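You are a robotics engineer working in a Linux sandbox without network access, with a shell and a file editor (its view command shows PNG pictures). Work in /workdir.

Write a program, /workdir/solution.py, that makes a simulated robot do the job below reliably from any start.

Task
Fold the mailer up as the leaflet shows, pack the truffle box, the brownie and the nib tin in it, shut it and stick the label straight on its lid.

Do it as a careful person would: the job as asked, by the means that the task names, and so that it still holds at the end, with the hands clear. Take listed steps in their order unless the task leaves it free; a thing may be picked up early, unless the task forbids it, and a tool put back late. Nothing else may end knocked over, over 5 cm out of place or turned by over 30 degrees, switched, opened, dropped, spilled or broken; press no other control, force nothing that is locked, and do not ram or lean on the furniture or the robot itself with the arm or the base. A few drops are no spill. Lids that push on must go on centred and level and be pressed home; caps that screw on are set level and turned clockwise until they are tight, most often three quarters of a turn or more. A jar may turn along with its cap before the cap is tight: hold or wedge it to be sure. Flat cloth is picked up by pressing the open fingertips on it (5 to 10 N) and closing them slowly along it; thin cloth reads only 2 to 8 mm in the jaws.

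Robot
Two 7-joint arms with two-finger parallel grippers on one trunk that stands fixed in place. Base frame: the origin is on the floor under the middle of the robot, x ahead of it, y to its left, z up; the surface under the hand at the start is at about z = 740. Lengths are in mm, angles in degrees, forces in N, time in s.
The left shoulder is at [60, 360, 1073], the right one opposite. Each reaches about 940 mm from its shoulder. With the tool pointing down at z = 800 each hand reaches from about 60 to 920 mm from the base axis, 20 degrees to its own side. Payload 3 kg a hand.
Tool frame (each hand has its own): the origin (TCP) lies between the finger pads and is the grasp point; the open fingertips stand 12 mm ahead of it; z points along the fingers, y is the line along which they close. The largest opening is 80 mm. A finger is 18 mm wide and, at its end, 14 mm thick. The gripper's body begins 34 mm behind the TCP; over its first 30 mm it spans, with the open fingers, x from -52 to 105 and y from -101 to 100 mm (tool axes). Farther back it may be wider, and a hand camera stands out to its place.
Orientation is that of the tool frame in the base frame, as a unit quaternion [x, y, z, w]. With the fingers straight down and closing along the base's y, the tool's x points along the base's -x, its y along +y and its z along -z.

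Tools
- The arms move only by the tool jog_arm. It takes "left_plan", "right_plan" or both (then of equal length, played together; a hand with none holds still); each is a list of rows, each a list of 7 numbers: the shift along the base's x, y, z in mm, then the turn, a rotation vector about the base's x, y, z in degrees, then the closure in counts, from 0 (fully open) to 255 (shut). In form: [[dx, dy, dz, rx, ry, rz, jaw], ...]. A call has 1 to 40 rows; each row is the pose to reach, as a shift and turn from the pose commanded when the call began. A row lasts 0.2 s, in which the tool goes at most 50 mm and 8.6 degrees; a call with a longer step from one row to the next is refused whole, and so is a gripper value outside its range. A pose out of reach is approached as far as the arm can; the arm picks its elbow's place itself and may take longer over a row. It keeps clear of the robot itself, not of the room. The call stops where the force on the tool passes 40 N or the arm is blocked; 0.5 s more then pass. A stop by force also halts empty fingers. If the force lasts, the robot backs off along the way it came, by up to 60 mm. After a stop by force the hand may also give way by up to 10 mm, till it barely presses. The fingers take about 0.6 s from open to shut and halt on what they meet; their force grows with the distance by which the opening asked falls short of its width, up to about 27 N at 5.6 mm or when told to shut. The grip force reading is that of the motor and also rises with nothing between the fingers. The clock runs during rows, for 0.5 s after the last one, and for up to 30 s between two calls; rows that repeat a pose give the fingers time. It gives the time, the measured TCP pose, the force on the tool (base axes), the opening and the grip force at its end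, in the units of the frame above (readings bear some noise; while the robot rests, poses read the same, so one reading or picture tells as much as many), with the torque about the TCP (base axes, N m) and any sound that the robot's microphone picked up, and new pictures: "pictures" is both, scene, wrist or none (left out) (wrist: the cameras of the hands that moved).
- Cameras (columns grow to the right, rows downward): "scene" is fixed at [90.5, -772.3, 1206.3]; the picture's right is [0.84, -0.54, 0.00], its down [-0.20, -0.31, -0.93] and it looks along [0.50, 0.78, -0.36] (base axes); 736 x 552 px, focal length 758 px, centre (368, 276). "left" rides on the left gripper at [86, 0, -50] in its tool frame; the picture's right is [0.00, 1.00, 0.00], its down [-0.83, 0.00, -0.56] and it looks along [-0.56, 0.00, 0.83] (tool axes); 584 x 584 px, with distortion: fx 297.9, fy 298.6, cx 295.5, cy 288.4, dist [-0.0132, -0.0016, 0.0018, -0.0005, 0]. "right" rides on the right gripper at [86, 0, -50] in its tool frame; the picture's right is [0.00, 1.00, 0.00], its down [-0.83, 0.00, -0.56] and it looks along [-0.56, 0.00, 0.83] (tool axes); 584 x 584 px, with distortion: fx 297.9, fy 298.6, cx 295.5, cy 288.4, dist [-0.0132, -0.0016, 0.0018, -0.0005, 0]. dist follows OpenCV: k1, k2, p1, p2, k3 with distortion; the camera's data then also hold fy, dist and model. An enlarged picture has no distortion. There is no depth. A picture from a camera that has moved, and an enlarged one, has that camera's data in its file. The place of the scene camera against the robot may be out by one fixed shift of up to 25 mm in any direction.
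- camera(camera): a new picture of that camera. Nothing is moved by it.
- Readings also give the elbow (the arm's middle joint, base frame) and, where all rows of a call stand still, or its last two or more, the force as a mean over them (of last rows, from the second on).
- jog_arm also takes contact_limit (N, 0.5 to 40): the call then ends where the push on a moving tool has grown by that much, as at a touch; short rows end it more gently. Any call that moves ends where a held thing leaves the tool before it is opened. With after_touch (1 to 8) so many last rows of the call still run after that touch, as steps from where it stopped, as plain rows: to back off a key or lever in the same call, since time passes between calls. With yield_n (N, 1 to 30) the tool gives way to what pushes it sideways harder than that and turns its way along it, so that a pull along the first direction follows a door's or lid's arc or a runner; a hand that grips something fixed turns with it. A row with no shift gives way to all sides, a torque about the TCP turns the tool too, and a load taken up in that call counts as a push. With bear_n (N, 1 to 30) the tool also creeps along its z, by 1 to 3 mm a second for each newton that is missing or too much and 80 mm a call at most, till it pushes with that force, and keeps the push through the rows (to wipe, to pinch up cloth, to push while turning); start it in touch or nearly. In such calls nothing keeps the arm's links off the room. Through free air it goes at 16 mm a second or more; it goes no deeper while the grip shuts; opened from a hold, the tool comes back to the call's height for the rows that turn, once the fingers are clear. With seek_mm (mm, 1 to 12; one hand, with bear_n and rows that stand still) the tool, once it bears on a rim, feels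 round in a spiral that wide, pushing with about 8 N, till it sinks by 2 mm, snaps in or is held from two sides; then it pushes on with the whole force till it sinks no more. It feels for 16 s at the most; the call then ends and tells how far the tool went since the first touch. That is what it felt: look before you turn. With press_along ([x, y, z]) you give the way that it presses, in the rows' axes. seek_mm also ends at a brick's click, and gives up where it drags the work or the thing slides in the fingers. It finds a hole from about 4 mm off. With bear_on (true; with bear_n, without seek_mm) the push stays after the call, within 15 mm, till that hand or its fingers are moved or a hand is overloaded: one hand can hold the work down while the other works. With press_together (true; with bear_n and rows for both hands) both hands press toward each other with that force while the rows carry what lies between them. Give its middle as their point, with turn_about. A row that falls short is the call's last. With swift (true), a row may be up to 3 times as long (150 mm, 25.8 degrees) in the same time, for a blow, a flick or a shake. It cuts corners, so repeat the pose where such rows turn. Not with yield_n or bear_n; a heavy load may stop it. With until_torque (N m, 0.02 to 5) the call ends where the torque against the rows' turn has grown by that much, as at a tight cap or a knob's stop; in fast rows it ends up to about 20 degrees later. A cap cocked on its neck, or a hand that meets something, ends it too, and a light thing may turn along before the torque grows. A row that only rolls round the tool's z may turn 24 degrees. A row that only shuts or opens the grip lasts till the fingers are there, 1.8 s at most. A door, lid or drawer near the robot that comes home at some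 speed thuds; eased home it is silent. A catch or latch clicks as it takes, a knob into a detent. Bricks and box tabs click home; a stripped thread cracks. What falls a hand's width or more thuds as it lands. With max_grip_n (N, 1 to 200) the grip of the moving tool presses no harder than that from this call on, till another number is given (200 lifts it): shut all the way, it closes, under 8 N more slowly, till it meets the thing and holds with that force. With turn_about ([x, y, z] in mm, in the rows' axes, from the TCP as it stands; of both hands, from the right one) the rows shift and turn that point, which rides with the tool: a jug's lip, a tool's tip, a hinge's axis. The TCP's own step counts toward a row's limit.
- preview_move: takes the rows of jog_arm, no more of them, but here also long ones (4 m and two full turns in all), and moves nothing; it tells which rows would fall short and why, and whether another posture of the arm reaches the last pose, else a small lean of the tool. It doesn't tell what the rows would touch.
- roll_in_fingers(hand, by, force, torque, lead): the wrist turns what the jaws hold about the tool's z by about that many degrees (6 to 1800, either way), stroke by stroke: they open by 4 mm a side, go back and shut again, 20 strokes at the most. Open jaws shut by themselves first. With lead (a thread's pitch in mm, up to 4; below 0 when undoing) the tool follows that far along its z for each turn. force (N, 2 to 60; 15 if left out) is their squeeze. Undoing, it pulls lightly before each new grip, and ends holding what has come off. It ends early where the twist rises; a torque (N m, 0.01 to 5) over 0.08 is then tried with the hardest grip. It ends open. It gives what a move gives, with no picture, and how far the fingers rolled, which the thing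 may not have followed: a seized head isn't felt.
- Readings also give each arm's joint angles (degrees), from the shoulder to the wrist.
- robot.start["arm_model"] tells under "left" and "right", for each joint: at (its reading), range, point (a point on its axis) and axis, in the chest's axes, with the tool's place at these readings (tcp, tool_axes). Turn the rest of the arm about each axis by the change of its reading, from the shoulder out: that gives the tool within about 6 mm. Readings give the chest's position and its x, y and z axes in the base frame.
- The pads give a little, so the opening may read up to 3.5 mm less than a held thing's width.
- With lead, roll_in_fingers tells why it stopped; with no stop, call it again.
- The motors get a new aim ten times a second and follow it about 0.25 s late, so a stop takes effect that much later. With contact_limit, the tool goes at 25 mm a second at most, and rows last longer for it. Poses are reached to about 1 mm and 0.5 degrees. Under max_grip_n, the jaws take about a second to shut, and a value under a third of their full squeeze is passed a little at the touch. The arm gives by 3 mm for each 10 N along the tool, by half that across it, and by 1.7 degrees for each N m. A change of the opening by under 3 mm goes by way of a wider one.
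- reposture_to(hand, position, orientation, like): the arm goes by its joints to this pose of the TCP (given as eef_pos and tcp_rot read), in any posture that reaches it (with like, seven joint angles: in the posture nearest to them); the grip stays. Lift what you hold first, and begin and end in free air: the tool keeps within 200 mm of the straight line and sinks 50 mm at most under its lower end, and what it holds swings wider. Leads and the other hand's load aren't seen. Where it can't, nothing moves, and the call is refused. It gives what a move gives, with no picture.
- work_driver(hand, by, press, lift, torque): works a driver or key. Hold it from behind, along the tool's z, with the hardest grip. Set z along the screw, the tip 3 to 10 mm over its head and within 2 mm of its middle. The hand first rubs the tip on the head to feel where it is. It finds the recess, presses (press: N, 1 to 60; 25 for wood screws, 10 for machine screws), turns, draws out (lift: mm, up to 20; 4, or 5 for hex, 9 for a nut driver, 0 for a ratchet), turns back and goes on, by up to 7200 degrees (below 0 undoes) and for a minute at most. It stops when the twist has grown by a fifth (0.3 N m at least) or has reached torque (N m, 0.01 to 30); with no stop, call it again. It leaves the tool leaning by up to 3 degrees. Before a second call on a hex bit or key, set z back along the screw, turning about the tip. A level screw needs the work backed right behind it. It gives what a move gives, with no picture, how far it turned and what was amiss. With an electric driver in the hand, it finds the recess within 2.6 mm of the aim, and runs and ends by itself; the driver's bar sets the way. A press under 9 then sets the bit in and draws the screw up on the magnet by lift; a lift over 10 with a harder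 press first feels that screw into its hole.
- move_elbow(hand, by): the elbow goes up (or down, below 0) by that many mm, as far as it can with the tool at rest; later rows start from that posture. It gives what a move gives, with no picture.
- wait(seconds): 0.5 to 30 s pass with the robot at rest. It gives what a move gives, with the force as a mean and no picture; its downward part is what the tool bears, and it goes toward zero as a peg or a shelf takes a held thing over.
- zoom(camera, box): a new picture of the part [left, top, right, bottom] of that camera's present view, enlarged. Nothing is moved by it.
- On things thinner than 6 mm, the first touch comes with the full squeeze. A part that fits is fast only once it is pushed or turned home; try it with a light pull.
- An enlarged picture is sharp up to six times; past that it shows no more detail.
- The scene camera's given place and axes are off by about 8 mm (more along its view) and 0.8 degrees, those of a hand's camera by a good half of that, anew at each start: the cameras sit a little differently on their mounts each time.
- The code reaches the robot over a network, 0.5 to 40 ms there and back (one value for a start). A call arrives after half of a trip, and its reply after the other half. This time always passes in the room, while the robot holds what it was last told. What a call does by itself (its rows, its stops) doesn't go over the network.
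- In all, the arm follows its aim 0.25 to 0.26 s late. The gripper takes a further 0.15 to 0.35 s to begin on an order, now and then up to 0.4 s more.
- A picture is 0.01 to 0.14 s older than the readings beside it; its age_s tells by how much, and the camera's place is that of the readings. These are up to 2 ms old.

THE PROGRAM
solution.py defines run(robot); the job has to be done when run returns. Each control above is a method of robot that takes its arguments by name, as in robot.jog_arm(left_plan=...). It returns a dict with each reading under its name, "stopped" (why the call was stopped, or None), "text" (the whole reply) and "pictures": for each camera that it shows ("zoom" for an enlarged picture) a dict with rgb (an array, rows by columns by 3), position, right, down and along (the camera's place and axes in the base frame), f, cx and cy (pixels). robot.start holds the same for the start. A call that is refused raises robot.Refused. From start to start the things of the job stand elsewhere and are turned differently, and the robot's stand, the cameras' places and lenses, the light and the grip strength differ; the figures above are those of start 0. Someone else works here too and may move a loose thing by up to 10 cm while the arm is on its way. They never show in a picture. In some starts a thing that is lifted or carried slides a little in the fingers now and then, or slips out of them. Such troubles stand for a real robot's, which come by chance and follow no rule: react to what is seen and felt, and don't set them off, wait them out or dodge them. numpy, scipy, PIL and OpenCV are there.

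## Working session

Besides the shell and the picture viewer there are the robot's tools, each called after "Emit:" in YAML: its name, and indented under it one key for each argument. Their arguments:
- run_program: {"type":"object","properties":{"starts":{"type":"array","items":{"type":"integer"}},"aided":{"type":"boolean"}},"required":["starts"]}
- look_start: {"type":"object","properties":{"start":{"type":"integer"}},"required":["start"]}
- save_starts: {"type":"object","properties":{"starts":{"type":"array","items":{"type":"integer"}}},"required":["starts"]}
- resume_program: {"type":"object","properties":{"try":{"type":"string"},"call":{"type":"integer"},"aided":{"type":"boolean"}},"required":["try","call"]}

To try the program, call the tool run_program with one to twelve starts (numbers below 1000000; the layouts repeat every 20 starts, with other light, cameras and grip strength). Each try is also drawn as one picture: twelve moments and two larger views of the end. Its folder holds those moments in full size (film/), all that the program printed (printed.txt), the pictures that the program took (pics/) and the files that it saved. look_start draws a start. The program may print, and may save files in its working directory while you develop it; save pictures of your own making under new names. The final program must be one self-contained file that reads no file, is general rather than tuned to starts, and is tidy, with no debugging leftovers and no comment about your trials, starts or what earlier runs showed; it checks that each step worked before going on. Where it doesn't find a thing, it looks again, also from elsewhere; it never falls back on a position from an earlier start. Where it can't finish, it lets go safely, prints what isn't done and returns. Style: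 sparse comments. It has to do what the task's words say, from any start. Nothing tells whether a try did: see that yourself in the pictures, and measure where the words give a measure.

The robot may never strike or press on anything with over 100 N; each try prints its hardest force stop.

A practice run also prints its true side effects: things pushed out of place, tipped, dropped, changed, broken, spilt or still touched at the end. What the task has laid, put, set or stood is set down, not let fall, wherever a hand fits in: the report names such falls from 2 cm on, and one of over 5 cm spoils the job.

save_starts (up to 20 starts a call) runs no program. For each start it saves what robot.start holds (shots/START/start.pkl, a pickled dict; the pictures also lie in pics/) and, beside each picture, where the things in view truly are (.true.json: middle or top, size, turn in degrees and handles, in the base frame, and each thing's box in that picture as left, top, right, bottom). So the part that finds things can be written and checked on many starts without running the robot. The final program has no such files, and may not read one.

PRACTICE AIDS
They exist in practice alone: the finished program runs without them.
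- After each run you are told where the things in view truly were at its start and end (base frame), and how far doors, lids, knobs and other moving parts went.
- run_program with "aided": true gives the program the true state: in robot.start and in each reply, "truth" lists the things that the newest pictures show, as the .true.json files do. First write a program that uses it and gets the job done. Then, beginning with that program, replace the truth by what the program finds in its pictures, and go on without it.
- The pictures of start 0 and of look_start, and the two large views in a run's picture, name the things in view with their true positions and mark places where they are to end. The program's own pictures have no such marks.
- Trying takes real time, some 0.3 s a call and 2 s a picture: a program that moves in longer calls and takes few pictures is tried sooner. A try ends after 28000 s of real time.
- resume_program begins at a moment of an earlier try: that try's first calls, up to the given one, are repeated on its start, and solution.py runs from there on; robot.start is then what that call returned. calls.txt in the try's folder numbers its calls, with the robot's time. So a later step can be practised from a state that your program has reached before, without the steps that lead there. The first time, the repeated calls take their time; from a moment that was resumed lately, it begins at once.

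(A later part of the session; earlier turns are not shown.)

Emit:
run_program:
  starts: [19,39,59,79]
  aided: true

```text
start 19: the program ran to its end; ended at 323 s after 203 calls; force stops 4, the hardest at 40 N; side effects: post box front is still touched; picture: runs/038_start19/film.png
truly, at the start (base frame, mm): mailer middle [503.0, 12.0, 741.0], turned -96.0 degrees; truffle box middle [825.0, 437.0, 770.0], turned -135.0 degrees; mailer inside top [507.0, 11.0, 743.0], turned -96.0 degrees; brownie middle [765.0, 377.0, 761.0], turned -132.0 degrees; nib tin middle [706.0, 319.0, 763.0], turned -45.0 degrees; label middle [711.0, -360.0, 815.0], turned -76.0 degrees; mailer right outer wall middle [489.0, -116.0, 741.0], turned to -0.0 degrees (shut 90.0, open 0.0); mailer right wall top middle [485.0, -150.0, 741.0], turned to 0.0 degrees (shut 90.0, open 0.0); mailer right front ear middle [405.0, -98.0, 741.0], turned to -0.0 degrees (shut 90.0, open 0.0); mailer right back ear middle [575.0, -117.0, 741.0], turned to 0.0 degrees (shut 90.0, open 0.0); mailer right inner wall middle [481.0, -183.0, 741.0], turned to 0.0 degrees (shut 90.0, open 0.0); mailer front wall middle [417.0, 21.0, 741.0], turned to 0.0 degrees (shut 90.0, open 0.0); mailer back wall middle [590.0, 2.0, 741.0], turned to -0.0 degrees (shut 90.0, open 0.0); mailer left inner wall middle [524.0, 207.0, 741.0], turned to 0.0 degrees (shut 90.0, open 0.0); mailer left wall top middle [521.0, 174.0, 741.0], turned to 0.0 degrees (shut 90.0, open 0.0); mailer right lid wing middle [663.0, -116.0, 741.0], turned to 0.0 degrees (shut 90.0, open 0.0)
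truly, at the end (base frame, mm): mailer middle [481.0, 19.0, 742.0], turned -90.0 degrees; truffle box middle [825.0, 437.0, 770.0], turned -135.0 degrees; mailer inside top [485.0, 19.0, 743.0], turned -90.0 degrees; brownie middle [765.0, 377.0, 761.0], turned -132.0 degrees; nib tin middle [706.0, 319.0, 763.0], turned -45.0 degrees; label middle [711.0, -360.0, 815.0], turned -76.0 degrees; mailer left inner wall middle [481.0, 110.0, 773.0], turned to 89.7 degrees (shut 90.0, open 0.0); mailer left wall top middle [481.0, 114.0, 803.0], turned to 89.6 degrees (shut 90.0, open 0.0); mailer left outer wall middle [481.0, 117.0, 772.0], turned to 89.5 degrees (shut 90.0, open 0.0); mailer front wall middle [425.0, 19.0, 772.0], turned to 90.2 degrees (shut 90.0, open 0.0); mailer right wall top middle [481.0, -117.0, 793.0], turned to 51.9 degrees (shut 90.0, open 0.0); mailer right inner wall middle [481.0, -86.0, 802.0], turned to 65.2 degrees (shut 90.0, open 0.0); mailer right outer wall middle [481.0, -98.0, 766.0], turned to 51.5 degrees (shut 90.0, open 0.0); mailer left back ear middle [567.0, 139.0, 742.0], turned to 0.1 degrees (shut 90.0, open 0.0); mailer right front ear middle [450.0, -76.0, 771.0], turned to 89.2 degrees (shut 90.0, open 0.0); mailer back wall middle [569.0, 19.0, 742.0], turned to -0.0 degrees (shut 90.0, open 0.0)
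truly, parts that move: mailer right outer wall turns from 90 (shut) to 0 (open) degrees: -0 at the start, -0 to 90.5 on the way, 51.5 at the end; mailer right wall top turns from 90 (shut) to 0 (open) degrees: 0 at the start, 0 to 99.6 on the way, 51.9 at the end; mailer right front ear turns from 90 (shut) to 0 (open) degrees: -0 at the start, -10.7 to 172 on the way, 89.2 at the end; mailer right back ear turns from 90 (shut) to 0 (open) degrees: 0 at the start, 0 to 0.5 on the way, 0.4 at the end; mailer right inner wall turns from 90 (shut) to 0 (open) degrees: 0 at the start, 0 to 111.4 on the way, 65.2 at the end; mailer front wall turns from 90 (shut) to 0 (open) degrees: 0 at the start, 0 to 142.9 on the way, 90.2 at the end; mailer back wall turns from 90 (shut) to 0 (open) degrees: -0 at the start, -0.1 to 0.6 on the way, -0 at the end; mailer left inner wall turns from 90 (shut) to 0 (open) degrees: 0 at the start, -0.1 to 101.1 on the way, 89.7 at the end

start 39: the program ran to its end; ended at 288 s after 179 calls; force stops 1, the hardest at 40 N; side effects: post box left back ear is still touched; post box left front ear is still touched; picture: runs/038_start39/film.png
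truly, at the start (base frame, mm): mailer middle [503.0, 12.0, 741.0], turned -96.0 degrees; truffle box middle [825.0, 437.0, 770.0], turned -135.0 degrees; mailer inside top [507.0, 11.0, 743.0], turned -96.0 degrees; brownie middle [765.0, 377.0, 761.0], turned -132.0 degrees; nib tin middle [706.0, 319.0, 763.0], turned -45.0 degrees; label middle [711.0, -360.0, 815.0], turned -76.0 degrees; mailer right back ear middle [575.0, -117.0, 741.0], turned to 0.0 degrees (shut 90.0, open 0.0); mailer right wall top middle [485.0, -150.0, 741.0], turned to 0.0 degrees (shut 90.0, open 0.0); mailer right inner wall middle [481.0, -183.0, 741.0], turned to 0.0 degrees (shut 90.0, open 0.0); mailer right outer wall middle [489.0, -116.0, 741.0], turned to -0.0 degrees (shut 90.0, open 0.0); mailer right lid wing middle [663.0, -116.0, 741.0], turned to 0.0 degrees (shut 90.0, open 0.0); mailer right front ear middle [405.0, -98.0, 741.0], turned to -0.0 degrees (shut 90.0, open 0.0); mailer back wall middle [590.0, 2.0, 741.0], turned to -0.0 degrees (shut 90.0, open 0.0); mailer left inner wall middle [524.0, 207.0, 741.0], turned to 0.0 degrees (shut 90.0, open 0.0); mailer lid middle [674.0, -7.0, 741.0], turned to -0.0 degrees (shut 90.0, open 0.0); mailer left wall top middle [521.0, 174.0, 741.0], turned to 0.0 degrees (shut 90.0, open 0.0)
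truly, at the end (base frame, mm): mailer middle [480.0, 9.0, 747.0], turned -90.0 degrees; mailer inside top [484.0, 9.0, 748.0], turned -90.0 degrees; label middle [711.0, -360.0, 815.0], turned -76.0 degrees; mailer left back ear middle [517.0, 102.0, 775.0], turned to 97.0 degrees (shut 90.0, open 0.0); mailer left front ear middle [446.0, 107.0, 773.0], turned to 85.9 degrees (shut 90.0, open 0.0); mailer left outer wall middle [480.0, 137.0, 742.0], turned to 3.6 degrees (shut 90.0, open 0.0); mailer left lid wing middle [547.0, 124.0, 856.0], turned to 1.2 degrees (shut 90.0, open 0.0); mailer left wall top middle [480.0, 171.0, 742.0], turned to -0.3 degrees (shut 90.0, open 0.0); mailer right wall top middle [481.0, -125.0, 805.0], turned to 31.7 degrees (shut 90.0, open 0.0); mailer back wall middle [542.0, 10.0, 777.0], turned to 80.6 degrees (shut 90.0, open 0.0); mailer front wall middle [421.0, 10.0, 777.0], turned to 84.7 degrees (shut 90.0, open 0.0); mailer right inner wall middle [481.0, -98.0, 820.0], turned to 71.5 degrees (shut 90.0, open 0.0); mailer lid middle [547.0, 15.0, 862.0], turned to 9.0 degrees (shut 90.0, open 0.0); mailer left inner wall middle [480.0, 205.0, 742.0], turned to 0.2 degrees (shut 90.0, open 0.0); mailer right lid wing middle [547.0, -94.0, 868.0], turned to 1.3 degrees (shut 90.0, open 0.0); mailer right outer wall middle [481.0, -107.0, 777.0], turned to 51.4 degrees (shut 90.0, open 0.0)
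truly, parts that move: mailer right back ear turns from 90 (shut) to 0 (open) degrees: 0 at the start, -6.5 to 172 on the way, 90 at the end; mailer right wall top turns from 90 (shut) to 0 (open) degrees: 0 at the start, -0.1 to 63.3 on the way, 31.7 at the end; mailer right inner wall turns from 90 (shut) to 0 (open) degrees: 0 at the start, 0 to 122.7 on the way, 71.5 at the end; mailer right outer wall turns from 90 (shut) to 0 (open) degrees: -0 at the start, -0 to 91.7 on the way, 51.4 at the end; mailer right lid wing turns from 90 (shut) to 0 (open) degrees: 0 at the start, -1.5 to 9.2 on the way, 1.3 at the end; mailer right front ear turns from 90 (shut) to 0 (open) degrees: -0 at the start, -4.3 to 172 on the way, 89.9 at the end; mailer back wall turns from 90 (shut) to 0 (open) degrees: -0 at the start, -0 to 89.6 on the way, 80.6 at the end; mailer left inner wall turns from 90 (shut) to 0 (open) degrees: 0 at the start, 0 to 1.9 on the way, 0.2 at the end

start 59: the program ran to its end; ended at 120 s after 79 calls; force stops 0; side effects: post box front is still touched; post box left inner is still touched; picture: runs/038_start59/film.png
truly, at the start (base frame, mm): mailer middle [503.0, 12.0, 741.0], turned -96.0 degrees; truffle box middle [825.0, 436.0, 770.0], turned -135.0 degrees; mailer inside top [507.0, 11.0, 743.0], turned -96.0 degrees; brownie middle [765.0, 376.0, 761.0], turned -132.0 degrees; nib tin middle [707.0, 318.0, 763.0], turned -45.0 degrees; label middle [711.0, -360.0, 815.0], turned -76.0 degrees; mailer left inner wall middle [525.0, 207.0, 741.0], turned to 0.0 degrees (shut 90.0, open 0.0); small beech board middle [765.0, 376.0, 746.0], turned -45.0 degrees; mailer left wall top middle [521.0, 174.0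, 741.0], turned to 0.0 degrees (shut 90.0, open 0.0); mailer left outer wall middle [517.0, 140.0, 741.0], turned to -0.0 degrees (shut 90.0, open 0.0); mailer right back ear middle [575.0, -117.0, 741.0], turned to 0.0 degrees (shut 90.0, open 0.0); mailer right outer wall middle [489.0, -117.0, 741.0], turned to -0.0 degrees (shut 90.0, open 0.0); mailer right wall top middle [485.0, -150.0, 741.0], turned to 0.0 degrees (shut 90.0, open 0.0); mailer left back ear middle [601.0, 121.0, 741.0], turned to 0.0 degrees (shut 90.0, open 0.0); mailer right inner wall middle [481.0, -183.0, 741.0], turned to 0.0 degrees (shut 90.0, open 0.0); mailer right lid wing middle [663.0, -116.0, 741.0], turned to 0.0 degrees (shut 90.0, open 0.0)
truly, at the end (base frame, mm): mailer middle [506.0, 9.0, 742.0], turned -97.0 degrees; truffle box middle [825.0, 436.0, 770.0], turned -135.0 degrees; mailer inside top [510.0, 9.0, 743.0], turned -97.0 degrees; brownie middle [765.0, 376.0, 761.0], turned -132.0 degrees; label middle [711.0, -360.0, 815.0], turned -76.0 degrees; mailer left inner wall middle [531.0, 203.0, 741.0], turned to 0.5 degrees (shut 90.0, open 0.0); mailer left wall top middle [527.0, 170.0, 741.0], turned to -0.2 degrees (shut 90.0, open 0.0); mailer front wall middle [438.0, 18.0, 770.0], turned to 67.3 degrees (shut 90.0, open 0.0); mailer left outer wall middle [523.0, 137.0, 742.0], turned to -0.3 degrees (shut 90.0, open 0.0); mailer left front ear middle [454.0, 137.0, 769.0], turned to 0.0 degrees (shut 90.0, open 0.0); mailer left back ear middle [581.0, 120.0, 771.0], turned to -0.9 degrees (shut 90.0, open 0.0); mailer left lid wing middle [577.0, 110.0, 857.0], turned to 0.0 degrees (shut 90.0, open 0.0); mailer right front ear middle [423.0, -101.0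, 768.0], turned to -0.0 degrees (shut 90.0, open 0.0); mailer back wall middle [565.0, 1.0, 772.0], turned to 83.0 degrees (shut 90.0, open 0.0); mailer lid middle [562.0, 1.0, 857.0], turned to 14.1 degrees (shut 90.0, open 0.0); mailer right outer wall middle [489.0, -119.0, 742.0], turned to 0.1 degrees (shut 90.0, open 0.0)
truly, parts that move: mailer left inner wall turns from 90 (shut) to 0 (open) degrees: 0 at the start, 0 to 1.4 on the way, 0.5 at the end; mailer left wall top turns from 90 (shut) to 0 (open) degrees: 0 at the start, -0.4 to 0.8 on the way, -0.2 at the end; mailer left outer wall turns from 90 (shut) to 0 (open) degrees: -0 at the start, -2.8 to 0.6 on the way, -0.3 at the end; mailer right back ear turns from 90 (shut) to 0 (open) degrees: 0 at the start, -0.9 to 0 on the way, -0.9 at the end; mailer right outer wall turns from 90 (shut) to 0 (open) degrees: -0 at the start, -0 to 0.4 on the way, 0.1 at the end; mailer right wall top turns from 90 (shut) to 0 (open) degrees: 0 at the start, 0 to 0 on the way, -0 at the end; mailer left back ear turns from 90 (shut) to 0 (open) degrees: 0 at the start, -6.8 to 0.2 on the way, -0.9 at the end; mailer right inner wall turns from 90 (shut) to 0 (open) degrees: 0 at the start, 0 to 0 on the way, -0 at the end

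start 79: the program ran to its end; ended at 51 s after 26 calls; force stops 1, the hardest at 40 N; side effects: none; picture: runs/038_start79/film.png
truly, at the start (base frame, mm): mailer middle [503.0, 12.0, 741.0], turned -96.0 degrees; truffle box middle [825.0, 437.0, 770.0], turned -135.0 degrees; mailer inside top [507.0, 11.0, 743.0], turned -96.0 degrees; brownie middle [765.0, 377.0, 761.0], turned -132.0 degrees; nib tin middle [706.0, 319.0, 763.0], turned -45.0 degrees; label middle [711.0, -360.0, 815.0], turned -76.0 degrees; mailer right outer wall middle [489.0, -116.0, 741.0], turned to -0.0 degrees (shut 90.0, open 0.0); mailer left inner wall middle [524.0, 207.0, 741.0], turned to 0.0 degrees (shut 90.0, open 0.0); mailer right wall top middle [485.0, -150.0, 741.0], turned to 0.0 degrees (shut 90.0, open 0.0); mailer right front ear middle [405.0, -98.0, 741.0], turned to -0.0 degrees (shut 90.0, open 0.0); mailer left wall top middle [521.0, 174.0, 741.0], turned to 0.0 degrees (shut 90.0, open 0.0); mailer right back ear middle [575.0, -117.0, 741.0], turned to 0.0 degrees (shut 90.0, open 0.0); mailer right inner wall middle [481.0, -183.0, 741.0], turned to 0.0 degrees (shut 90.0, open 0.0); mailer front wall middle [417.0, 21.0, 741.0], turned to 0.0 degrees (shut 90.0, open 0.0); mailer back wall middle [590.0, 2.0, 741.0], turned to -0.0 degrees (shut 90.0, open 0.0); mailer left outer wall middle [517.0, 140.0, 741.0], turned to -0.0 degrees (shut 90.0, open 0.0)
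truly, at the end (base frame, mm): mailer middle [509.0, -33.0, 742.0], turned -113.0 degrees; truffle box middle [825.0, 437.0, 770.0], turned -135.0 degrees; mailer inside top [512.0, -34.0, 743.0], turned -113.0 degrees; brownie middle [765.0, 377.0, 761.0], turned -132.0 degrees; nib tin middle [706.0, 319.0, 763.0], turned -45.0 degrees; label middle [712.0, -366.0, 815.0], turned -73.0 degrees; mailer right back ear middle [542.0, -176.0, 742.0], turned to 0.0 degrees (shut 90.0, open 0.0); mailer left back ear middle [634.0, 45.0, 742.0], turned to 0.1 degrees (shut 90.0, open 0.0); mailer left outer wall middle [558.0, 86.0, 741.0], turned to -0.0 degrees (shut 90.0, open 0.0); mailer left wall top middle [571.0, 118.0, 742.0], turned to 0.1 degrees (shut 90.0, open 0.0); mailer right lid wing middle [627.0, -200.0, 742.0], turned to 0.1 degrees (shut 90.0, open 0.0); mailer left inner wall middle [584.0, 148.0, 742.0], turned to 0.0 degrees (shut 90.0, open 0.0); mailer right outer wall middle [459.0, -152.0, 742.0], turned to 0.0 degrees (shut 90.0, open 0.0); mailer left lid wing middle [710.0, 2.0, 742.0], turned to 0.1 degrees (shut 90.0, open 0.0); mailer back wall middle [589.0, -66.0, 741.0], turned to 0.0 degrees (shut 90.0, open 0.0); mailer right wall top middle [446.0, -183.0, 742.0], turned to 0.5 degrees (shut 90.0, open 0.0)
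truly, parts that move: mailer right outer wall turns from 90 (shut) to 0 (open) degrees: -0 at the start, -0 to -0 on the way, 0 at the end; mailer left inner wall turns from 90 (shut) to 0 (open) degrees: 0 at the start, 0 to 0 on the way, 0 at the end; mailer right wall top turns from 90 (shut) to 0 (open) degrees: 0 at the start, 0 to 0.5 on the way, 0.5 at the end; mailer right front ear turns from 90 (shut) to 0 (open) degrees: -0 at the start, -0 to -0 on the way, -0 at the end; mailer left wall top turns from 90 (shut) to 0 (open) degrees: 0 at the start, 0 to 0.1 on the way, 0.1 at the end; mailer right back ear turns from 90 (shut) to 0 (open) degrees: 0 at the start, -0.1 to 0 on the way, 0 at the end; mailer right inner wall turns from 90 (shut) to 0 (open) degrees: 0 at the start, 0 to 0 on the way, 0 at the end; mailer front wall turns from 90 (shut) to 0 (open) degrees: 0 at the start, 0 to 0 on the way, 0 at the end
```

```bash
cd /workdir; for k in 19 79 59; do echo "#### $k"; cut -c1-210 runs/038_start$k/log.txt; done
```

```text
#### 19
     [8] hold t=9.8 l e=[0.  0.  9.9] F=[-4.8  3.5 23.6] w=79.8 el=227 [503  12 741  -6   0]
  !![15] stopped in row 3 (left hand): the force on the tool passed its limit at 40 N (the readings are 
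stopped in row 3 (left hand): the force on the tool passed its limit at 40 N (the readings are from after the stop); the commanded pose is now the measured one [-0.5  1.6  6.5] [21.8, 65.1, 12.9, 65.0, 7.5, 94.
lift False [[-8.2, 1.5, 1.9], [0.2, -0.2, -0.0]]
      [507  11 741  -6   0]
  !![28] stopped in row 3 (left hand): the force on the tool passed its limit at 40 N (the readings are 
stopped in row 3 (left hand): the force on the tool passed its limit at 40 N (the readings are from after the stop); the commanded pose is now the measured one [-0.9  0.9  0.3] [22.0, 66.0, 12.8, 63.2, 7.4, 95.
lift False [[-9.0, 1.1, 1.4], [0.5, 1.2, 0.0]]
      [512  10 741  -5   0]
  !![39] stopped in row 3 (left hand): the force on the tool passed its limit at 40 N (the readings are 
stopped in row 3 (left hand): the force on the tool passed its limit at 40 N (the readings are from after the stop); the commanded pose is now the measured one [-1.4  0.4  2.3] [22.2, 67.1, 12.8, 61.2, 7.4, 96.
lift False [[-9.6, 1.9, 4.8], [0.2, 0.4, 0.0]]
      [517   9 741  -6   0]
lift False [[-8.1, 2.4, 5.4], [-5.6, -3.0, 14.8], [-6.9, -0.9, 27.9], [-4.5, -1.2, 41.9], [-0.9, -3.3, 54.1]]
      fWal=54.1 [522   8 741  -6   0]
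lift True [[-10.5, 3.7, 31.4], [-2.7, -0.4, 37.6], [-3.0, -0.5, 44.5], [-2.5, -2.9, 56.2], [-4.5, -4.7, 68.1]]
      fWal=68.1
     [67] 106 t=73.2 r e=[-0.5  0.5  2.2] F=[-2.6  0.3  0.5] w=39.2 el=-129 fWal=104.7
      fWal=50.8
=== front done 69
     [76] hold t=87.9 l e=[0.  0.  8.4] F=[-6.6  2.8 19.9] w=76.0 el=335
     [80] 84 t=93.5 r e=[0.5 0.1 1. ] F=[-1.3  0.6  0.2] w=39.0 el=-150 fWal=84.8
     [82] over 0 t=96.8 r e=[0. 0. 1.] F=[-6.   0.1  2.3] w=38.8 el=-136 fWal=138 lfEar=-3.8 rfEar=-3.8 [527   7 741  -5   0]
     rest fWal=73 lfEar=-1 rfEar=-1
     [85] over 0 t=102.6 r e=[0.  0.  1.5] F=[-6.2 -0.4  3.6] w=38.8 el=-144 fWal=139.4 lfEar=-5.5 rfEar=-5.5
     rest fWal=77.7 lfEar=-0.8 rfEar=-0.8
     [88] over 0 t=108.3 r e=[0.  0.  1.3] F=[-6.3 -1.   3. ] w=38.7 el=-140 fWal=139.3 lfEar=-5.3 rfEar=-5.3
     rest fWal=79.6 lfEar=-0.8 rfEar=-0.8
     [91] over 5 t=114.1 r e=[0.  0.  1.7] F=[-6.1 -1.1  4. ] w=38.9 el=-140 fWal=139.3 lfEar=-5 rfEar=-5
[-5.32, -0.67, 3.15]
     held lfEar=-7.3 rfEar=-7.3
     rest fWal=82.9 lfEar=-0.8 rfEar=-0.8
     [95] over 20 t=125.4 r e=[0.  0.  1.8] F=[-5.9 -0.4  4.3] w=38.8 el=-141 fWal=139.1 lfEar=-5 rfEar=-5
[-5.14, -0.1, 2.91]
     held lfEar=-6.9 rfEar=-6.9
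     rest fWal=83.2 lfEar=-0.7 rfEar=-0.7
     [99] over -1 t=151.7 r e=[0.  0.  5.6] F=[-8.4 -1.2 13.4] w=38.7 el=-143 fWal=142.9 lfEar=-10.7 rfEar=-10.7 [532   7 741  -4   0]
     rest fWal=83.9 lfEar=-0.4 rfEar=-0.4
      [530   7 742  -4   0]
     [105] pinched t=163.4 r e=[-0.6 -0.1  0.1] F=[-0.1  0.4 -0.5] w=2.9 el=-222 fWal=89.6
      [481 -40 742   0   0]
     [108] press t=167.9 r e=[0. 0. 5.] F=[-0.8 -1.6 12. ] w=2.9 el=-244
     [111] in t=179.1 l e=[ 0.7  0.8 -1.1] F=[0.7 1.5 0.7] w=36.1 el=371 lfEar=149.5
     [112] flat t=180.4 l e=[ 0.9  1.4 -0.4] F=[1.2 0.6 0.6] w=3.9 el=372 lfEar=172
      lfEar=91.8
      fWal=67.4 [478 -40 801   0  12]
flap [ -1. 195.  61.]
      fWal=87.3 lInnWal=6.4 lOutWal=12.6 lWalTop=7.2 [479 -39 745   0   2]
     [123] press t=193.7 r e=[0.  0.  5.2] F=[-2.3  0.8 12.3] w=2.9 el=-248 fWal=90 [480 -39 742   0   0]
     [124] up t=195.6 l e=[ 0.9  1.  -0.3] F=[ 1.2  0.5 -0.9] w=0.0 el=334 lOutWal=76.4
      lInnWal=1.4 lOutWal=34 lWalTop=1.3
     vertical lInnWal=10.1 lOutWal=82.1 lWalTop=11.3
     [130] over t=207.8 l e=[-0.1  0.6 -0.3] F=[1.4 0.7 2.2] w=48.1 el=296 lInnWal=16.1 lOutWal=90.5 lWalTop=73.6
     [131] down t=209.7 l e=[ 0.1 -0.9 -0.4] F=[-0.8 -1.1  1.5] w=48.5 el=280 lInnWal=39.6 lWalTop=99.8
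     [132] o14 t=211.8 l e=[ 0.3 -1.1  1.6] F=[ 1.3 -4.3  2.3] w=16.9 el=290 lfEar=89.4 lInnWal=89.4 lWalTop=79.4
     [133] o8.3 g5.2 t=214.3 l e=[0.5 0.8 0.9] F=[-1.6 -1.3  3.4] w=9.5 el=286 lInnWal=101.1
  ~~[134] heard: click, click
     open lInnWal=99 lWalTop=80.2
     [135] top [-6.2 92.  30.8] t=217.1 l e=[0.  0.  3.2] F=[-2.1  1.3  7.7] w=17.6 el=284 lInnWal=98.3 lWalTop=81
     [136] home [-6.1 91.8 29.7] t=218.4 l e=[ 0.   0.  10.6] F=[-5.8  2.7 25.3] w=17.6 el=283 lInnWal=89.5 lWalTop=89.8
=== side 140
     [144] pinched t=230.7 l e=[-0.1  0.7  0.8] F=[ 0.8 -0.7  0.2] w=2.7 el=297
      [479  20 742   0   0]
     [147] press t=235.2 l e=[0.  0.  5.5] F=[-2.8 -0.6 13.2] w=2.7 el=341
     [150] in t=245.9 r e=[-1.4 -0.4 -1.6] F=[-0.2 -0.4  0.5] w=36.4 el=-258 rfEar=154.8
     [151] flat t=247.2 r e=[-0.3 -0.2 -1.4] F=[4.3 0.1 0.5] w=4.3 el=-258 rfEar=172
      rfEar=92.1
      [478  20 822   0  10]
flap [  -1. -196.   81.]
      rInnWal=6.8 rOutWal=11.9 rWalTop=7.6 [479  20 747   0   0]
     [162] press t=260.9 l e=[0.  0.  3.7] F=[0.  0.7 8.7] w=2.7 el=339 [479  19 742   0   0]
     [163] up t=262.8 r e=[-1.   0.1 -1.5] F=[ 1.2 -0.6 -1.1] w=0.0 el=-289 rOutWal=77.4
      rInnWal=1.4 rWalTop=1.3
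     vertical rInnWal=9.8 rOutWal=81.5 rWalTop=11.3
     [169] over t=274.6 r e=[-0.7  1.1 -0.4] F=[-1.1 -1.9  2.3] w=47.3 el=-236 rInnWal=14.3 rOutWal=90.5 rWalTop=75.4
     [170] down t=276.8 r e=[-1.2  1.1 -0.2] F=[0.  1.9 1.9] w=47.8 el=-217 rInnWal=40 rWalTop=99.6
     [171] o14 t=279.4 r e=[-0.3  1.6  1.2] F=[-0.7  3.   3.7] w=16.1 el=-223 rfEar=89.5 rInnWal=92.9 rWalTop=77
  !![172] stopped in row 6 (left hand): the force on the tool passed its limit at 40 N (the readings are 
stopped in row 6 (left hand): the force on the tool passed its limit at 40 N (the readings are from after the stop); the commanded pose is now the measured one [ 1.6 -0.7  0.3] [-8.7, 27.1, 38.9, 149.9, 3.9, 0.
     [175] o9.0 g5.9 t=284.4 r e=[0.3 0.  1.5] F=[-2.6 -3.1  5.3] w=9.5 el=-225 rInnWal=108.4 rWalTop=71.7
     open rInnWal=96.4 rWalTop=73.1
     [177] top [ -5.6 -91.7  31.1] t=287.3 r e=[0.  0.  3.7] F=[-2.7 -0.5  8.7] w=18.4 el=-221 rInnWal=94 rWalTop=76.4
     [178] top [ -5.5 -91.6  30.9] t=288.4 r e=[0.  0.  5.5] F=[-3.5 -2.3 13.1] w=18.4 el=-221 rInnWal=93.2 rWalTop=77.1
     [180] again t=290.5 r e=[-0.7 -0.9  0.1] F=[-0.7  1.5  0.5] w=9.9 el=-222 rInnWal=109.6 rWalTop=69.3
     [181] o8.5 g5.4 t=292.4 r e=[-0.4 -0.8 -0.9] F=[ 0.1 -0.9 -0.3] w=9.0 el=-222 rInnWal=109.2 rWalTop=70.9 [481  19 742   0   0]
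     open rWalTop=69.5
     [183] top [ -6.6 -93.2  32. ] t=295.2 r e=[0.  0.  3.1] F=[-2.2 -1.7  7.3] w=18.4 el=-222
     [184] top [ -6.5 -92.8  31.9] t=296.3 r e=[0.  0.  6.3] F=[-4.6 -2.3 14.9] w=18.4 el=-221
     [186] again t=298.4 r e=[ 0.  -0.3  0.5] F=[-0.6 -0.1  0.1] w=9.1 el=-224 rWalTop=70.7
     [187] o7.6 g11.1 t=300.3 r e=[-0.6 -0.6 -0.3] F=[-1.   0.8  0.3] w=9.3 el=-221
     [188] o6.6 g25.1 t=302.6 r e=[-0.2 -0.8 -0.1] F=[0.3 0.6 0.7] w=9.3 el=-221 rInnWal=110.6 rWalTop=69.5
     [189] o5.6 g24.6 t=304.8 r e=[ 0.2 -0.6  0.2] F=[ 0.9 -0.5  0. ] w=9.4 el=-221
     [190] o4.4 g25.2 t=306.9 r e=[-0.3 -0.3 -0.3] F=[1.  1.2 0.7] w=9.3 el=-224
     [191] o3.4 g32.3 t=309.1 r e=[-0.5 -0.4 -0.1] F=[ 1.1  3.  -0.8] w=9.2 el=-221
     [192] o2.4 g33.0 t=311.0 r e=[-0.5 -0.4 -0.1] F=[1.5 2.5 0.8] w=9.2 el=-221
     [193] o1.5 g37.8 t=313.3 r e=[-0.2 -0.4 -0.2] F=[-0.5  2.2 -0.1] w=9.2 el=-224
     open rInnWal=99.9 rWalTop=71.9
     [195] top [ -6.4 -92.9  31.7] t=316.1 r e=[0.  0.  2.7] F=[-2.3 -1.8  6.5] w=18.0 el=-220 rInnWal=97.8 rWalTop=74.1
     [196] top [ -6.3 -92.5  31.6] t=317.3 r e=[0.  0.  5.8] F=[-4.2 -2.3 13.8] w=18.0 el=-222
     [198] again t=319.3 r e=[ 0.2 -0.4 -0.7] F=[1.  0.1 1. ] w=8.9 el=-223 rInnWal=111.4 rWalTop=68.7
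     [199] home [ -5.7 -94.9  34.5] t=320.6 r e=[ 0.   0.  10.3] F=[-5.6 -6.3 24.6] w=9.0 el=-223 rInnWal=111 rWalTop=69.1
      rInnWal=65.2 rOutWal=51.5 rWalTop=51.9
FAIL tabs
#### 79
     [1] [-4.0, -22.2, 19.8, 155.3, 10.6, 46.1, 7.0] t=1.8 l e=[ 0.1 -0.3  0. ] F=[ 0.4  0.  -0.4] w=79.9 el=351 r e=[0. 0. 0.] F=[0.7 0.7 0.3] w=80.2 el=-330 [503  12 741  -6   0]
     [4] (0, 14, 7, 12) [503. -48. 740.] -26.0 t=7.6 l e=[0.1 0.5 2.4] F=[0.8 3.6 8. ] w=0.1 el=256 r e=[-0.4 -0.7  2.7] F=[0.3 1.8 7.2] w=0.0 el=-360 [504 -43 742 -25   0]
     [8] (0, 14, 3.5, 12) [504.  17. 740.] -5.0 t=14.6 l e=[-0.3 -0.8  0.4] F=[-1.4  1.9  1.9] w=0.1 el=302 r e=[0.7 0.3 1.8] F=[ 0.4 -0.3  4.7] w=0.0 el=-319 [508   5 742  -9   0]
     [13] (0, 14, 14, 12) [507. -55. 740.] -30.0 t=22.9 l e=[2.  1.9 4.9] F=[ 0.3  4.9 12.3] w=0.1 el=248 r e=[1.5 0.7 6.3] F=[ 2.7  3.5 11.5] w=0.0 el=-362 [511 -49 742 -29   0]
  !![17] stopped in row 3 (right hand): the force on the tool passed its limit at 40 N (the readings are
     [17] (0, 14, 7, 35) [510.  10. 740.] -9.0 t=28.6 l e=[0. 0. 0.] F=[-1.6  0.6  1. ] w=0.1 el=273 r e=[0. 0. 0.] F=[-1.7  0.7  0.4] w=0.0 el=-345 [509 -35 742 -22   0]
     [21] (60, 0, 7, 12) [509. -98. 740.] -42.0 t=39.7 l e=[0.4 0.3 3.4] F=[-2.9  5.9  9.5] w=59.9 el=224 r e=[-0.3  0.4  3.1] F=[-0.2  0.7  8.4] w=60.0 el=-356 [511 -85 742 -37   0]
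     [25] (60, 0, 7, 4) [510. -25. 740.] -17.0 t=50.3 l e=[-0.2 -1.8  2.5] F=[ 1.  -2.7  7.4] w=59.9 el=268 r e=[-0.  -0.7  3.7] F=[-0.8 -3.5 10.3] w=59.5 el=-350 [509 -33 742 -23   0]
#### 59
     [8] hold t=8.5 l e=[0.  0.  9.8] F=[-4.6  3.9 23.4] w=79.9 el=221 [503  12 741  -6   0]
lift True [[-9.0, 2.3, 4.9], [-5.5, -2.5, 15.7], [-7.0, -0.4, 27.7], [-5.0, -0.6, 42.5], [-2.2, -3.2, 54.0]]
      fWal=54 [508  11 742  -6   0]
     [20] 106 t=21.0 r e=[-0.3  0.3  1.5] F=[-3.   1.1 -0.6] w=39.5 el=-150 fWal=105.5
      fWal=51
=== front done 22
[54.5, 25.2, -44.5, 120.2, 56.8, 44.9, 77.4]
     [30] hold t=35.6 l e=[0. 0. 8.] F=[-4.4  5.1 19. ] w=79.9 el=214
lift True [(4, 5.2, 1.1), (9, 5.9, 1.0), (15, 6.5, -0.1), (22, 4.1, 0.7), (29, 4.3, 0.7), (35, 3.6, -0.1)]
      bWal=26.5 Lid=13.7 rLidWin=8.6 [506  10 741  -7   0]
      bWal=5.2 Lid=-1.9 rLidWin=0.7
lift True [(12, 4.7, 0.5), (22, 5.8, -1.1), (34, 4.0, -1.0), (46, 2.9, -0.8), (58, 3.5, -1.5)]
      bWal=46.3 Lid=14.2 rLidWin=2.7
     [51] 92 t=61.3 r e=[-0.4  0.8 -1.1] F=[ 2.  -0.7  4.2] w=0.0 el=-238 bWal=84 Lid=9.8 rLidWin=5.1
      bWal=34.5 Lid=0.7 rLidWin=1.3
     [59] hold t=74.8 l e=[0.  0.  8.4] F=[-7.1  2.1 20.1] w=76.2 el=324
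     [62] 90 t=79.4 r e=[ 0.2  0.3 -0.3] F=[ 1.2 -1.5 -0.4] w=0.0 el=-259 bWal=81.9 Lid=6.2 [506   9 743  -7   1]
     [63] 146 t=81.8 r e=[1.  0.9 0.2] F=[2.4 1.4 0.6] w=0.0 el=-257 lbEar=-2.3 Lid=13.8
     [64] 157 t=82.9 r e=[ 0.8 -0.2  0.8] F=[2.  1.3 2.2] w=0.0 el=-244 lbEar=-6.2 Lid=28.8
     rest bWal=49.5 lbEar=-0.9 lOutWal=-2.8 Lid=24.6
     [67] 90 t=87.5 r e=[-0.6  0.9 -1.1] F=[ 0.  -0.2  0.2] w=0.0 el=-260 bWal=83.1 lOutWal=-0 Lid=10.6
     [68] 146 t=89.8 r e=[ 0.   1.1 -0. ] F=[1.1 0.6 2. ] w=0.0 el=-253 Lid=17.7
     [69] 157 t=90.9 r e=[2.1 0.4 0.6] F=[2.3 1.1 1.7] w=0.0 el=-240 lbEar=-4.2 Lid=30.4
[0.98, -0.04, 1.7]
     held lbEar=-6.8
     rest lbEar=-0.9 Lid=14.1
  !![76] short right [435.3  44.  802.4] [-15.8   2.9  -5.7] [-0.1  0.  -0.1] [-1.5  0.2  0.8] [59.4, 27.0, -10.4, 131.1, -19.1, 17.0, 76.5]
     [76] 84 t=119.6 r e=[0. 0. 0.] F=[-1.5  0.2  0.8] w=38.8 el=-180 fWal=67.3
  !![77] short right [480.7  37.7 789.4] [-61.2   9.2   7.4] [-0.1  0.  -0.1] [-0.1 -0.2 -1.2] [59.5, 27.0, -10.5, 131.1, -19.1, 17.0, 76.6]
FAIL short
```

```bash
cd /workdir; cut -c1-190 runs/038_start39/log.txt
```

```text
     [8] hold t=8.9 l e=[0.  0.  9.9] F=[-5.6  3.  23.5] w=80.2 el=226 [503  12 741  -6   0]
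  !![15] stopped in row 2 (left hand): the force on the tool passed its limit at 40 N (the readings are 
stopped in row 2 (left hand): the force on the tool passed its limit at 40 N (the readings are from after the stop); the commanded pose is now the measured one [ 0.2 -0.1  0.6] [21.0, 64.6, 
lift True [[-6.8, 0.9, 4.3], [-5.8, -1.3, 14.7], [-7.7, -0.4, 26.8], [-5.2, -0.7, 41.3], [-1.9, -3.3, 53.4]]
      fWal=53.4 [510  10 742  -6   0]
     [25] 106 t=26.9 r e=[0.7 0.6 1. ] F=[-3.3 -0.3  0.3] w=39.4 el=-144 fWal=106.3
      fWal=51.3
=== front done 27
[55.5, 26.0, -45.7, 120.0, 57.9, 45.1, 76.8]
     [35] hold t=41.7 l e=[0.  0.  8.1] F=[-3.8  3.9 19.2] w=80.2 el=216
lift True [(4, 6.9, 1.3), (9, 7.2, 0.9), (15, 5.8, 0.2), (22, 4.5, 0.3), (29, 5.1, 0.5), (35, 3.9, 0.1)]
      bWal=26.8 Lid=13.4 rLidWin=9.2
      bWal=5.4 Lid=-1.9 rLidWin=0.6
lift True [(12, 5.5, 0.2), (22, 5.5, -0.8), (34, 5.4, -1.5), (46, 4.8, -0.7), (58, 5.0, -2.7)]
      bWal=46.5 Lid=13.8 rLidWin=2.8 [508  10 741  -7   0]
     [57] 92 t=68.7 r e=[-1.7  2.   0.4] F=[ 1.6 -2.   1.8] w=0.0 el=-237 bWal=85.1 Lid=9.3
      bWal=34.4 Lid=0.5
     [65] hold t=81.9 l e=[0.  0.  8.3] F=[-5.6  4.1 19.8] w=76.2 el=325
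     [68] 90 t=86.5 r e=[-0.8 -0.2  0.6] F=[ 0.5 -1.3  1.4] w=0.0 el=-263 bWal=81.9 Lid=6.2
     [69] 146 t=89.0 r e=[ 0.5  1.9 -0.3] F=[ 1.3 -0.5  2.3] w=0.0 el=-253 lbEar=-2.5 Lid=14.4 rbEar=-2.5
     [70] 157 t=90.1 r e=[0.3 1.1 0.2] F=[2.6 0.6 1.6] w=0.0 el=-240 lbEar=-6.5 Lid=28.6 rbEar=-6.5 [506   9 742  -7   0]
     rest bWal=50.1 lbEar=-0.9 lOutWal=-3.9 Lid=24.1 rbEar=-0.9
      bWal=53.6 lOutWal=-0
     [76] 84 t=103.5 r e=[-1.   0.2 -0.6] F=[-2.3 -1.  -0.8] w=39.0 el=-188 fWal=81.4 Lid=8.9 [509   9 742  -7   0]
     [78] over 0 t=106.7 r e=[0.  0.  2.1] F=[-5.6 -0.7  5. ] w=39.1 el=-179 fWal=138.8 lfEar=-4.3 rfEar=-4.3 [511   9 741  -6   0]
     rest fWal=72.9 lfEar=-0.9 rfEar=-0.9
=== walls done 81
     [84] pinched t=117.8 r e=[-0.8 -0.2 -1.1] F=[0.3 0.3 0. ] w=2.8 el=-257 fWal=89.6 [509   9 742  -6   0]
      bWal=55.6 [480 -40 742   0   1]
     [87] press t=122.4 r e=[0.  0.  5.2] F=[-1.8 -1.  12.4] w=2.8 el=-291
     [90] in t=133.5 l e=[0.1 1.7 0.4] F=[-0.3  0.6 -0.1] w=36.1 el=358 lfEar=150.4
     [91] flat t=134.8 l e=[-0.1  0.9  0.7] F=[ 0.4 -0.7  4.1] w=4.3 el=356 lfEar=172
      lfEar=91.9
     [95] in t=143.1 l e=[0.3 0.9 1. ] F=[-0.6  0.5 -1. ] w=36.7 el=359 bWal=88.4 lbEar=138.8
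     [96] flat t=144.5 l e=[0.2 1.9 0.3] F=[-0.5  1.2  0.4] w=4.2 el=358 lbEar=172 Lid=11.7
      bWal=71.6 lbEar=91.6
      fWal=73.1
=== left ears 101
     [105] pinched t=163.3 l e=[ 0.  -0.2  1.2] F=[-2.  -0.1  6.7] w=2.9 el=276 bWal=68.3 fWal=89.9
      [481  10 741   0   0]
     [108] press t=167.7 l e=[0. 0. 6.] F=[-3.1 -0.3 14.4] w=2.9 el=310
     [111] in t=179.2 r e=[-1.2  2.1  0.7] F=[1.6 0.2 0.4] w=37.0 el=-318 rfEar=157.9
     [112] flat t=180.5 r e=[0.3 1.3 0.3] F=[ 2.1 -1.5 -0.5] w=4.8 el=-321 rfEar=172 [479   9 742  -1   0]
      rfEar=91.9
     [116] in t=188.8 r e=[-1.4  0.8 -0.4] F=[-0.5 -0.9 -0.3] w=35.8 el=-325 bWal=88.5 rbEar=141.3 [482  11 742   1   0]
     [117] flat t=190.1 r e=[-0.6  0.1  0.3] F=[-0.4 -2.4 -0.8] w=4.2 el=-325 rbEar=172
      bWal=71.6 rbEar=91.8
      bWal=63 fWal=44.2 [468  11 779   0  36]
flap [ -13. -196.   39.]
      fWal=87.3 rInnWal=7.1 rOutWal=13.3 rWalTop=8 [482  12 744   1   2]
     [128] press t=203.9 l e=[0.  0.  4.6] F=[-0.7  3.2 11. ] w=2.9 el=310 fWal=89.6 [482  12 742   1   0]
     [129] up t=205.8 r e=[-0.4  1.1 -0.4] F=[-0.4 -0.4 -0.5] w=0.2 el=-316 rOutWal=78.7
      rInnWal=1.4 rOutWal=35.2 rWalTop=1.3
      fWal=73.3 [480  12 741   0   0]
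=== right flap 132
  elbow left [276.6, 468.8, 1290.6] [276.8, 421.2, 1307.6] [ 0.7 -0.6  0.9]
     [136] entered t=220.6 l e=[-0.2 -0.1 -0.6] F=[-0.4 -0.4 -0.5] w=80.0 el=402
     [137] w80 [ 3.3 77.8 61.4] t=222.3 l e=[0.  0.  2.2] F=[-0.4  0.6  5.3] w=80.0 el=404
     [138] w72 [ 3.3 78.1 60.9] t=224.2 l e=[0.  0.  2.6] F=[-0.4  1.4  6.3] w=71.7 el=402 bWal=65.7 fWal=76.3 lfEar=89 Lid=9.5
     [139] w64 [ 3.6 78.  60.7] t=226.3 l e=[0.  0.  3.1] F=[ 0.  -0.4  7.5] w=63.5 el=403 bWal=69 fWal=78.6 lbEar=93.7
     [140] w57 [ 3.3 78.1 60.4] t=228.5 l e=[0.  0.  2.9] F=[0.4 0.6 6.9] w=57.6 el=402 bWal=72 lfEar=86.5
     [141] w50 [ 3.4 78.1 59.7] t=230.6 l e=[0.  0.  2.8] F=[0.8 0.2 6.7] w=49.9 el=402 bWal=75.1 fWal=81.6
     [142] w44 [ 3.3 78.5 59. ] t=232.5 l e=[0.  0.  2.5] F=[ 1.  -0.2  6. ] w=43.8 el=403 bWal=77.9 lfEar=84.4
     [144] ears held t=233.9 l e=[0.  0.  7.1] F=[ 0.8  1.8 16.8] w=43.2 el=403 fWal=84.4
     vertical lbEar=96.2 rInnWal=7.1 rOutWal=83.3 rWalTop=12.6
     [149] over t=243.9 r e=[-0.3  1.   0.7] F=[ 0.6 -1.6  3.4] w=47.9 el=-271 rbEar=99.4 rfEar=108.5 rInnWal=24.9 rOutWal=91.7 rWalTop=63.3
     [150] down t=245.8 r e=[0.  1.  0.1] F=[0.5 1.6 1.1] w=48.0 el=-259 rbEar=93.6 rfEar=92.1 rInnWal=83.9 rWalTop=56.9
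     [151] o14 t=248.5 r e=[-0.3  2.6  0.7] F=[-0.5  7.3  0.1] w=19.3 el=-266 rbEar=89.4 rfEar=89.9 rInnWal=113.8 rOutWal=89.6 rWalTop=51.2
     [152] o6.4 g14.5 t=250.7 r e=[-0.4 -0.3  0.6] F=[ 0.2 -0.8  0.9] w=11.0 el=-266 rInnWal=122.5
     [153] o5.4 g14.0 t=252.9 r e=[-0.2 -0.2  0. ] F=[-0.2 -2.6  0.7] w=10.9 el=-264 bWal=80.1
     [154] o4.6 g12.0 t=254.8 r e=[ 0.1 -0.7  0.1] F=[ 0.5 -3.7 -0.2] w=9.3 el=-264 rInnWal=121.6 rWalTop=57.1
     open rInnWal=118.2 rWalTop=50
     [156] top [ -5.4 -91.9  33.5] t=257.7 r e=[0.  0.  2.7] F=[-1.6  0.5  6.5] w=18.5 el=-261 rInnWal=117
     [157] top [ -5.3 -90.9  33.2] t=258.8 r e=[0. 0. 6.] F=[-3.2 -1.4 14.2] w=18.5 el=-259 rInnWal=113.6 rWalTop=54.2
     [159] again t=260.9 r e=[-1.3 -0.4 -1.2] F=[-0.2  4.8  0.3] w=9.0 el=-262 rInnWal=121.2 rWalTop=58.2
     open rInnWal=117.8 rWalTop=52.3
     [161] top [ -6.2 -93.   33.3] t=263.7 r e=[0.  0.  3.2] F=[0.  1.1 7.6] w=18.3 el=-258 rInnWal=117.5
     [162] top [ -6.1 -92.5  32.9] t=264.8 r e=[0.  0.  6.3] F=[-3.5 -0.2 15. ] w=18.2 el=-261 rInnWal=113 rWalTop=57.2
     [164] again t=266.9 r e=[-0.9 -0.5 -0.4] F=[-0.3  3.2 -0.3] w=9.1 el=-262 rInnWal=120.5
     [165] o3.7 g14.0 t=269.0 r e=[-0.4 -1.1 -0.6] F=[-0.3  4.4  0.1] w=9.0 el=-264
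     [166] o2.9 g14.3 t=271.5 r e=[-0.6 -1.2 -0.5] F=[1.  0.9 0. ] w=9.1 el=-264 rInnWal=120.2 rWalTop=59.3
     [167] o2.0 g23.7 t=273.6 r e=[-0.3 -1.3 -0.6] F=[ 0.1  2.8 -0.6] w=9.0 el=-266 rInnWal=119.7
     [168] o1.2 g24.0 t=275.8 r e=[-0.5 -1.3 -0.5] F=[-0.1  0.7  0.3] w=9.0 el=-264 rInnWal=119.4 rWalTop=60.1
     [169] o0.4 g23.9 t=278.1 r e=[-0.6 -1.3 -0.5] F=[0.5 1.2 0. ] w=9.0 el=-262
     open rInnWal=117.4 rWalTop=51.8
     [171] top [ -6.1 -93.1  33.6] t=281.0 r e=[0. 0. 3.] F=[-1.7  0.2  7.2] w=18.1 el=-260 rInnWal=116.8
     [172] top [ -5.9 -92.9  33.1] t=282.1 r e=[0.  0.  4.7] F=[-2.9 -0.7 11.3] w=18.1 el=-260 rInnWal=112.5 rWalTop=57.4
     [174] again t=284.1 r e=[-0.6 -0.4 -2. ] F=[-0.3  1.9 -0.6] w=8.9 el=-261 rInnWal=120.9
     [175] home [ -6.5 -95.   33. ] t=285.5 r e=[0.  0.  9.4] F=[-9.3 -3.7 22.4] w=9.0 el=-260 rInnWal=119.7 rWalTop=59.9
      lOutWal=3.6 rInnWal=71.5 rOutWal=51.4 rWalTop=31.7 [480   9 747   0   3]
FAIL tabs
```

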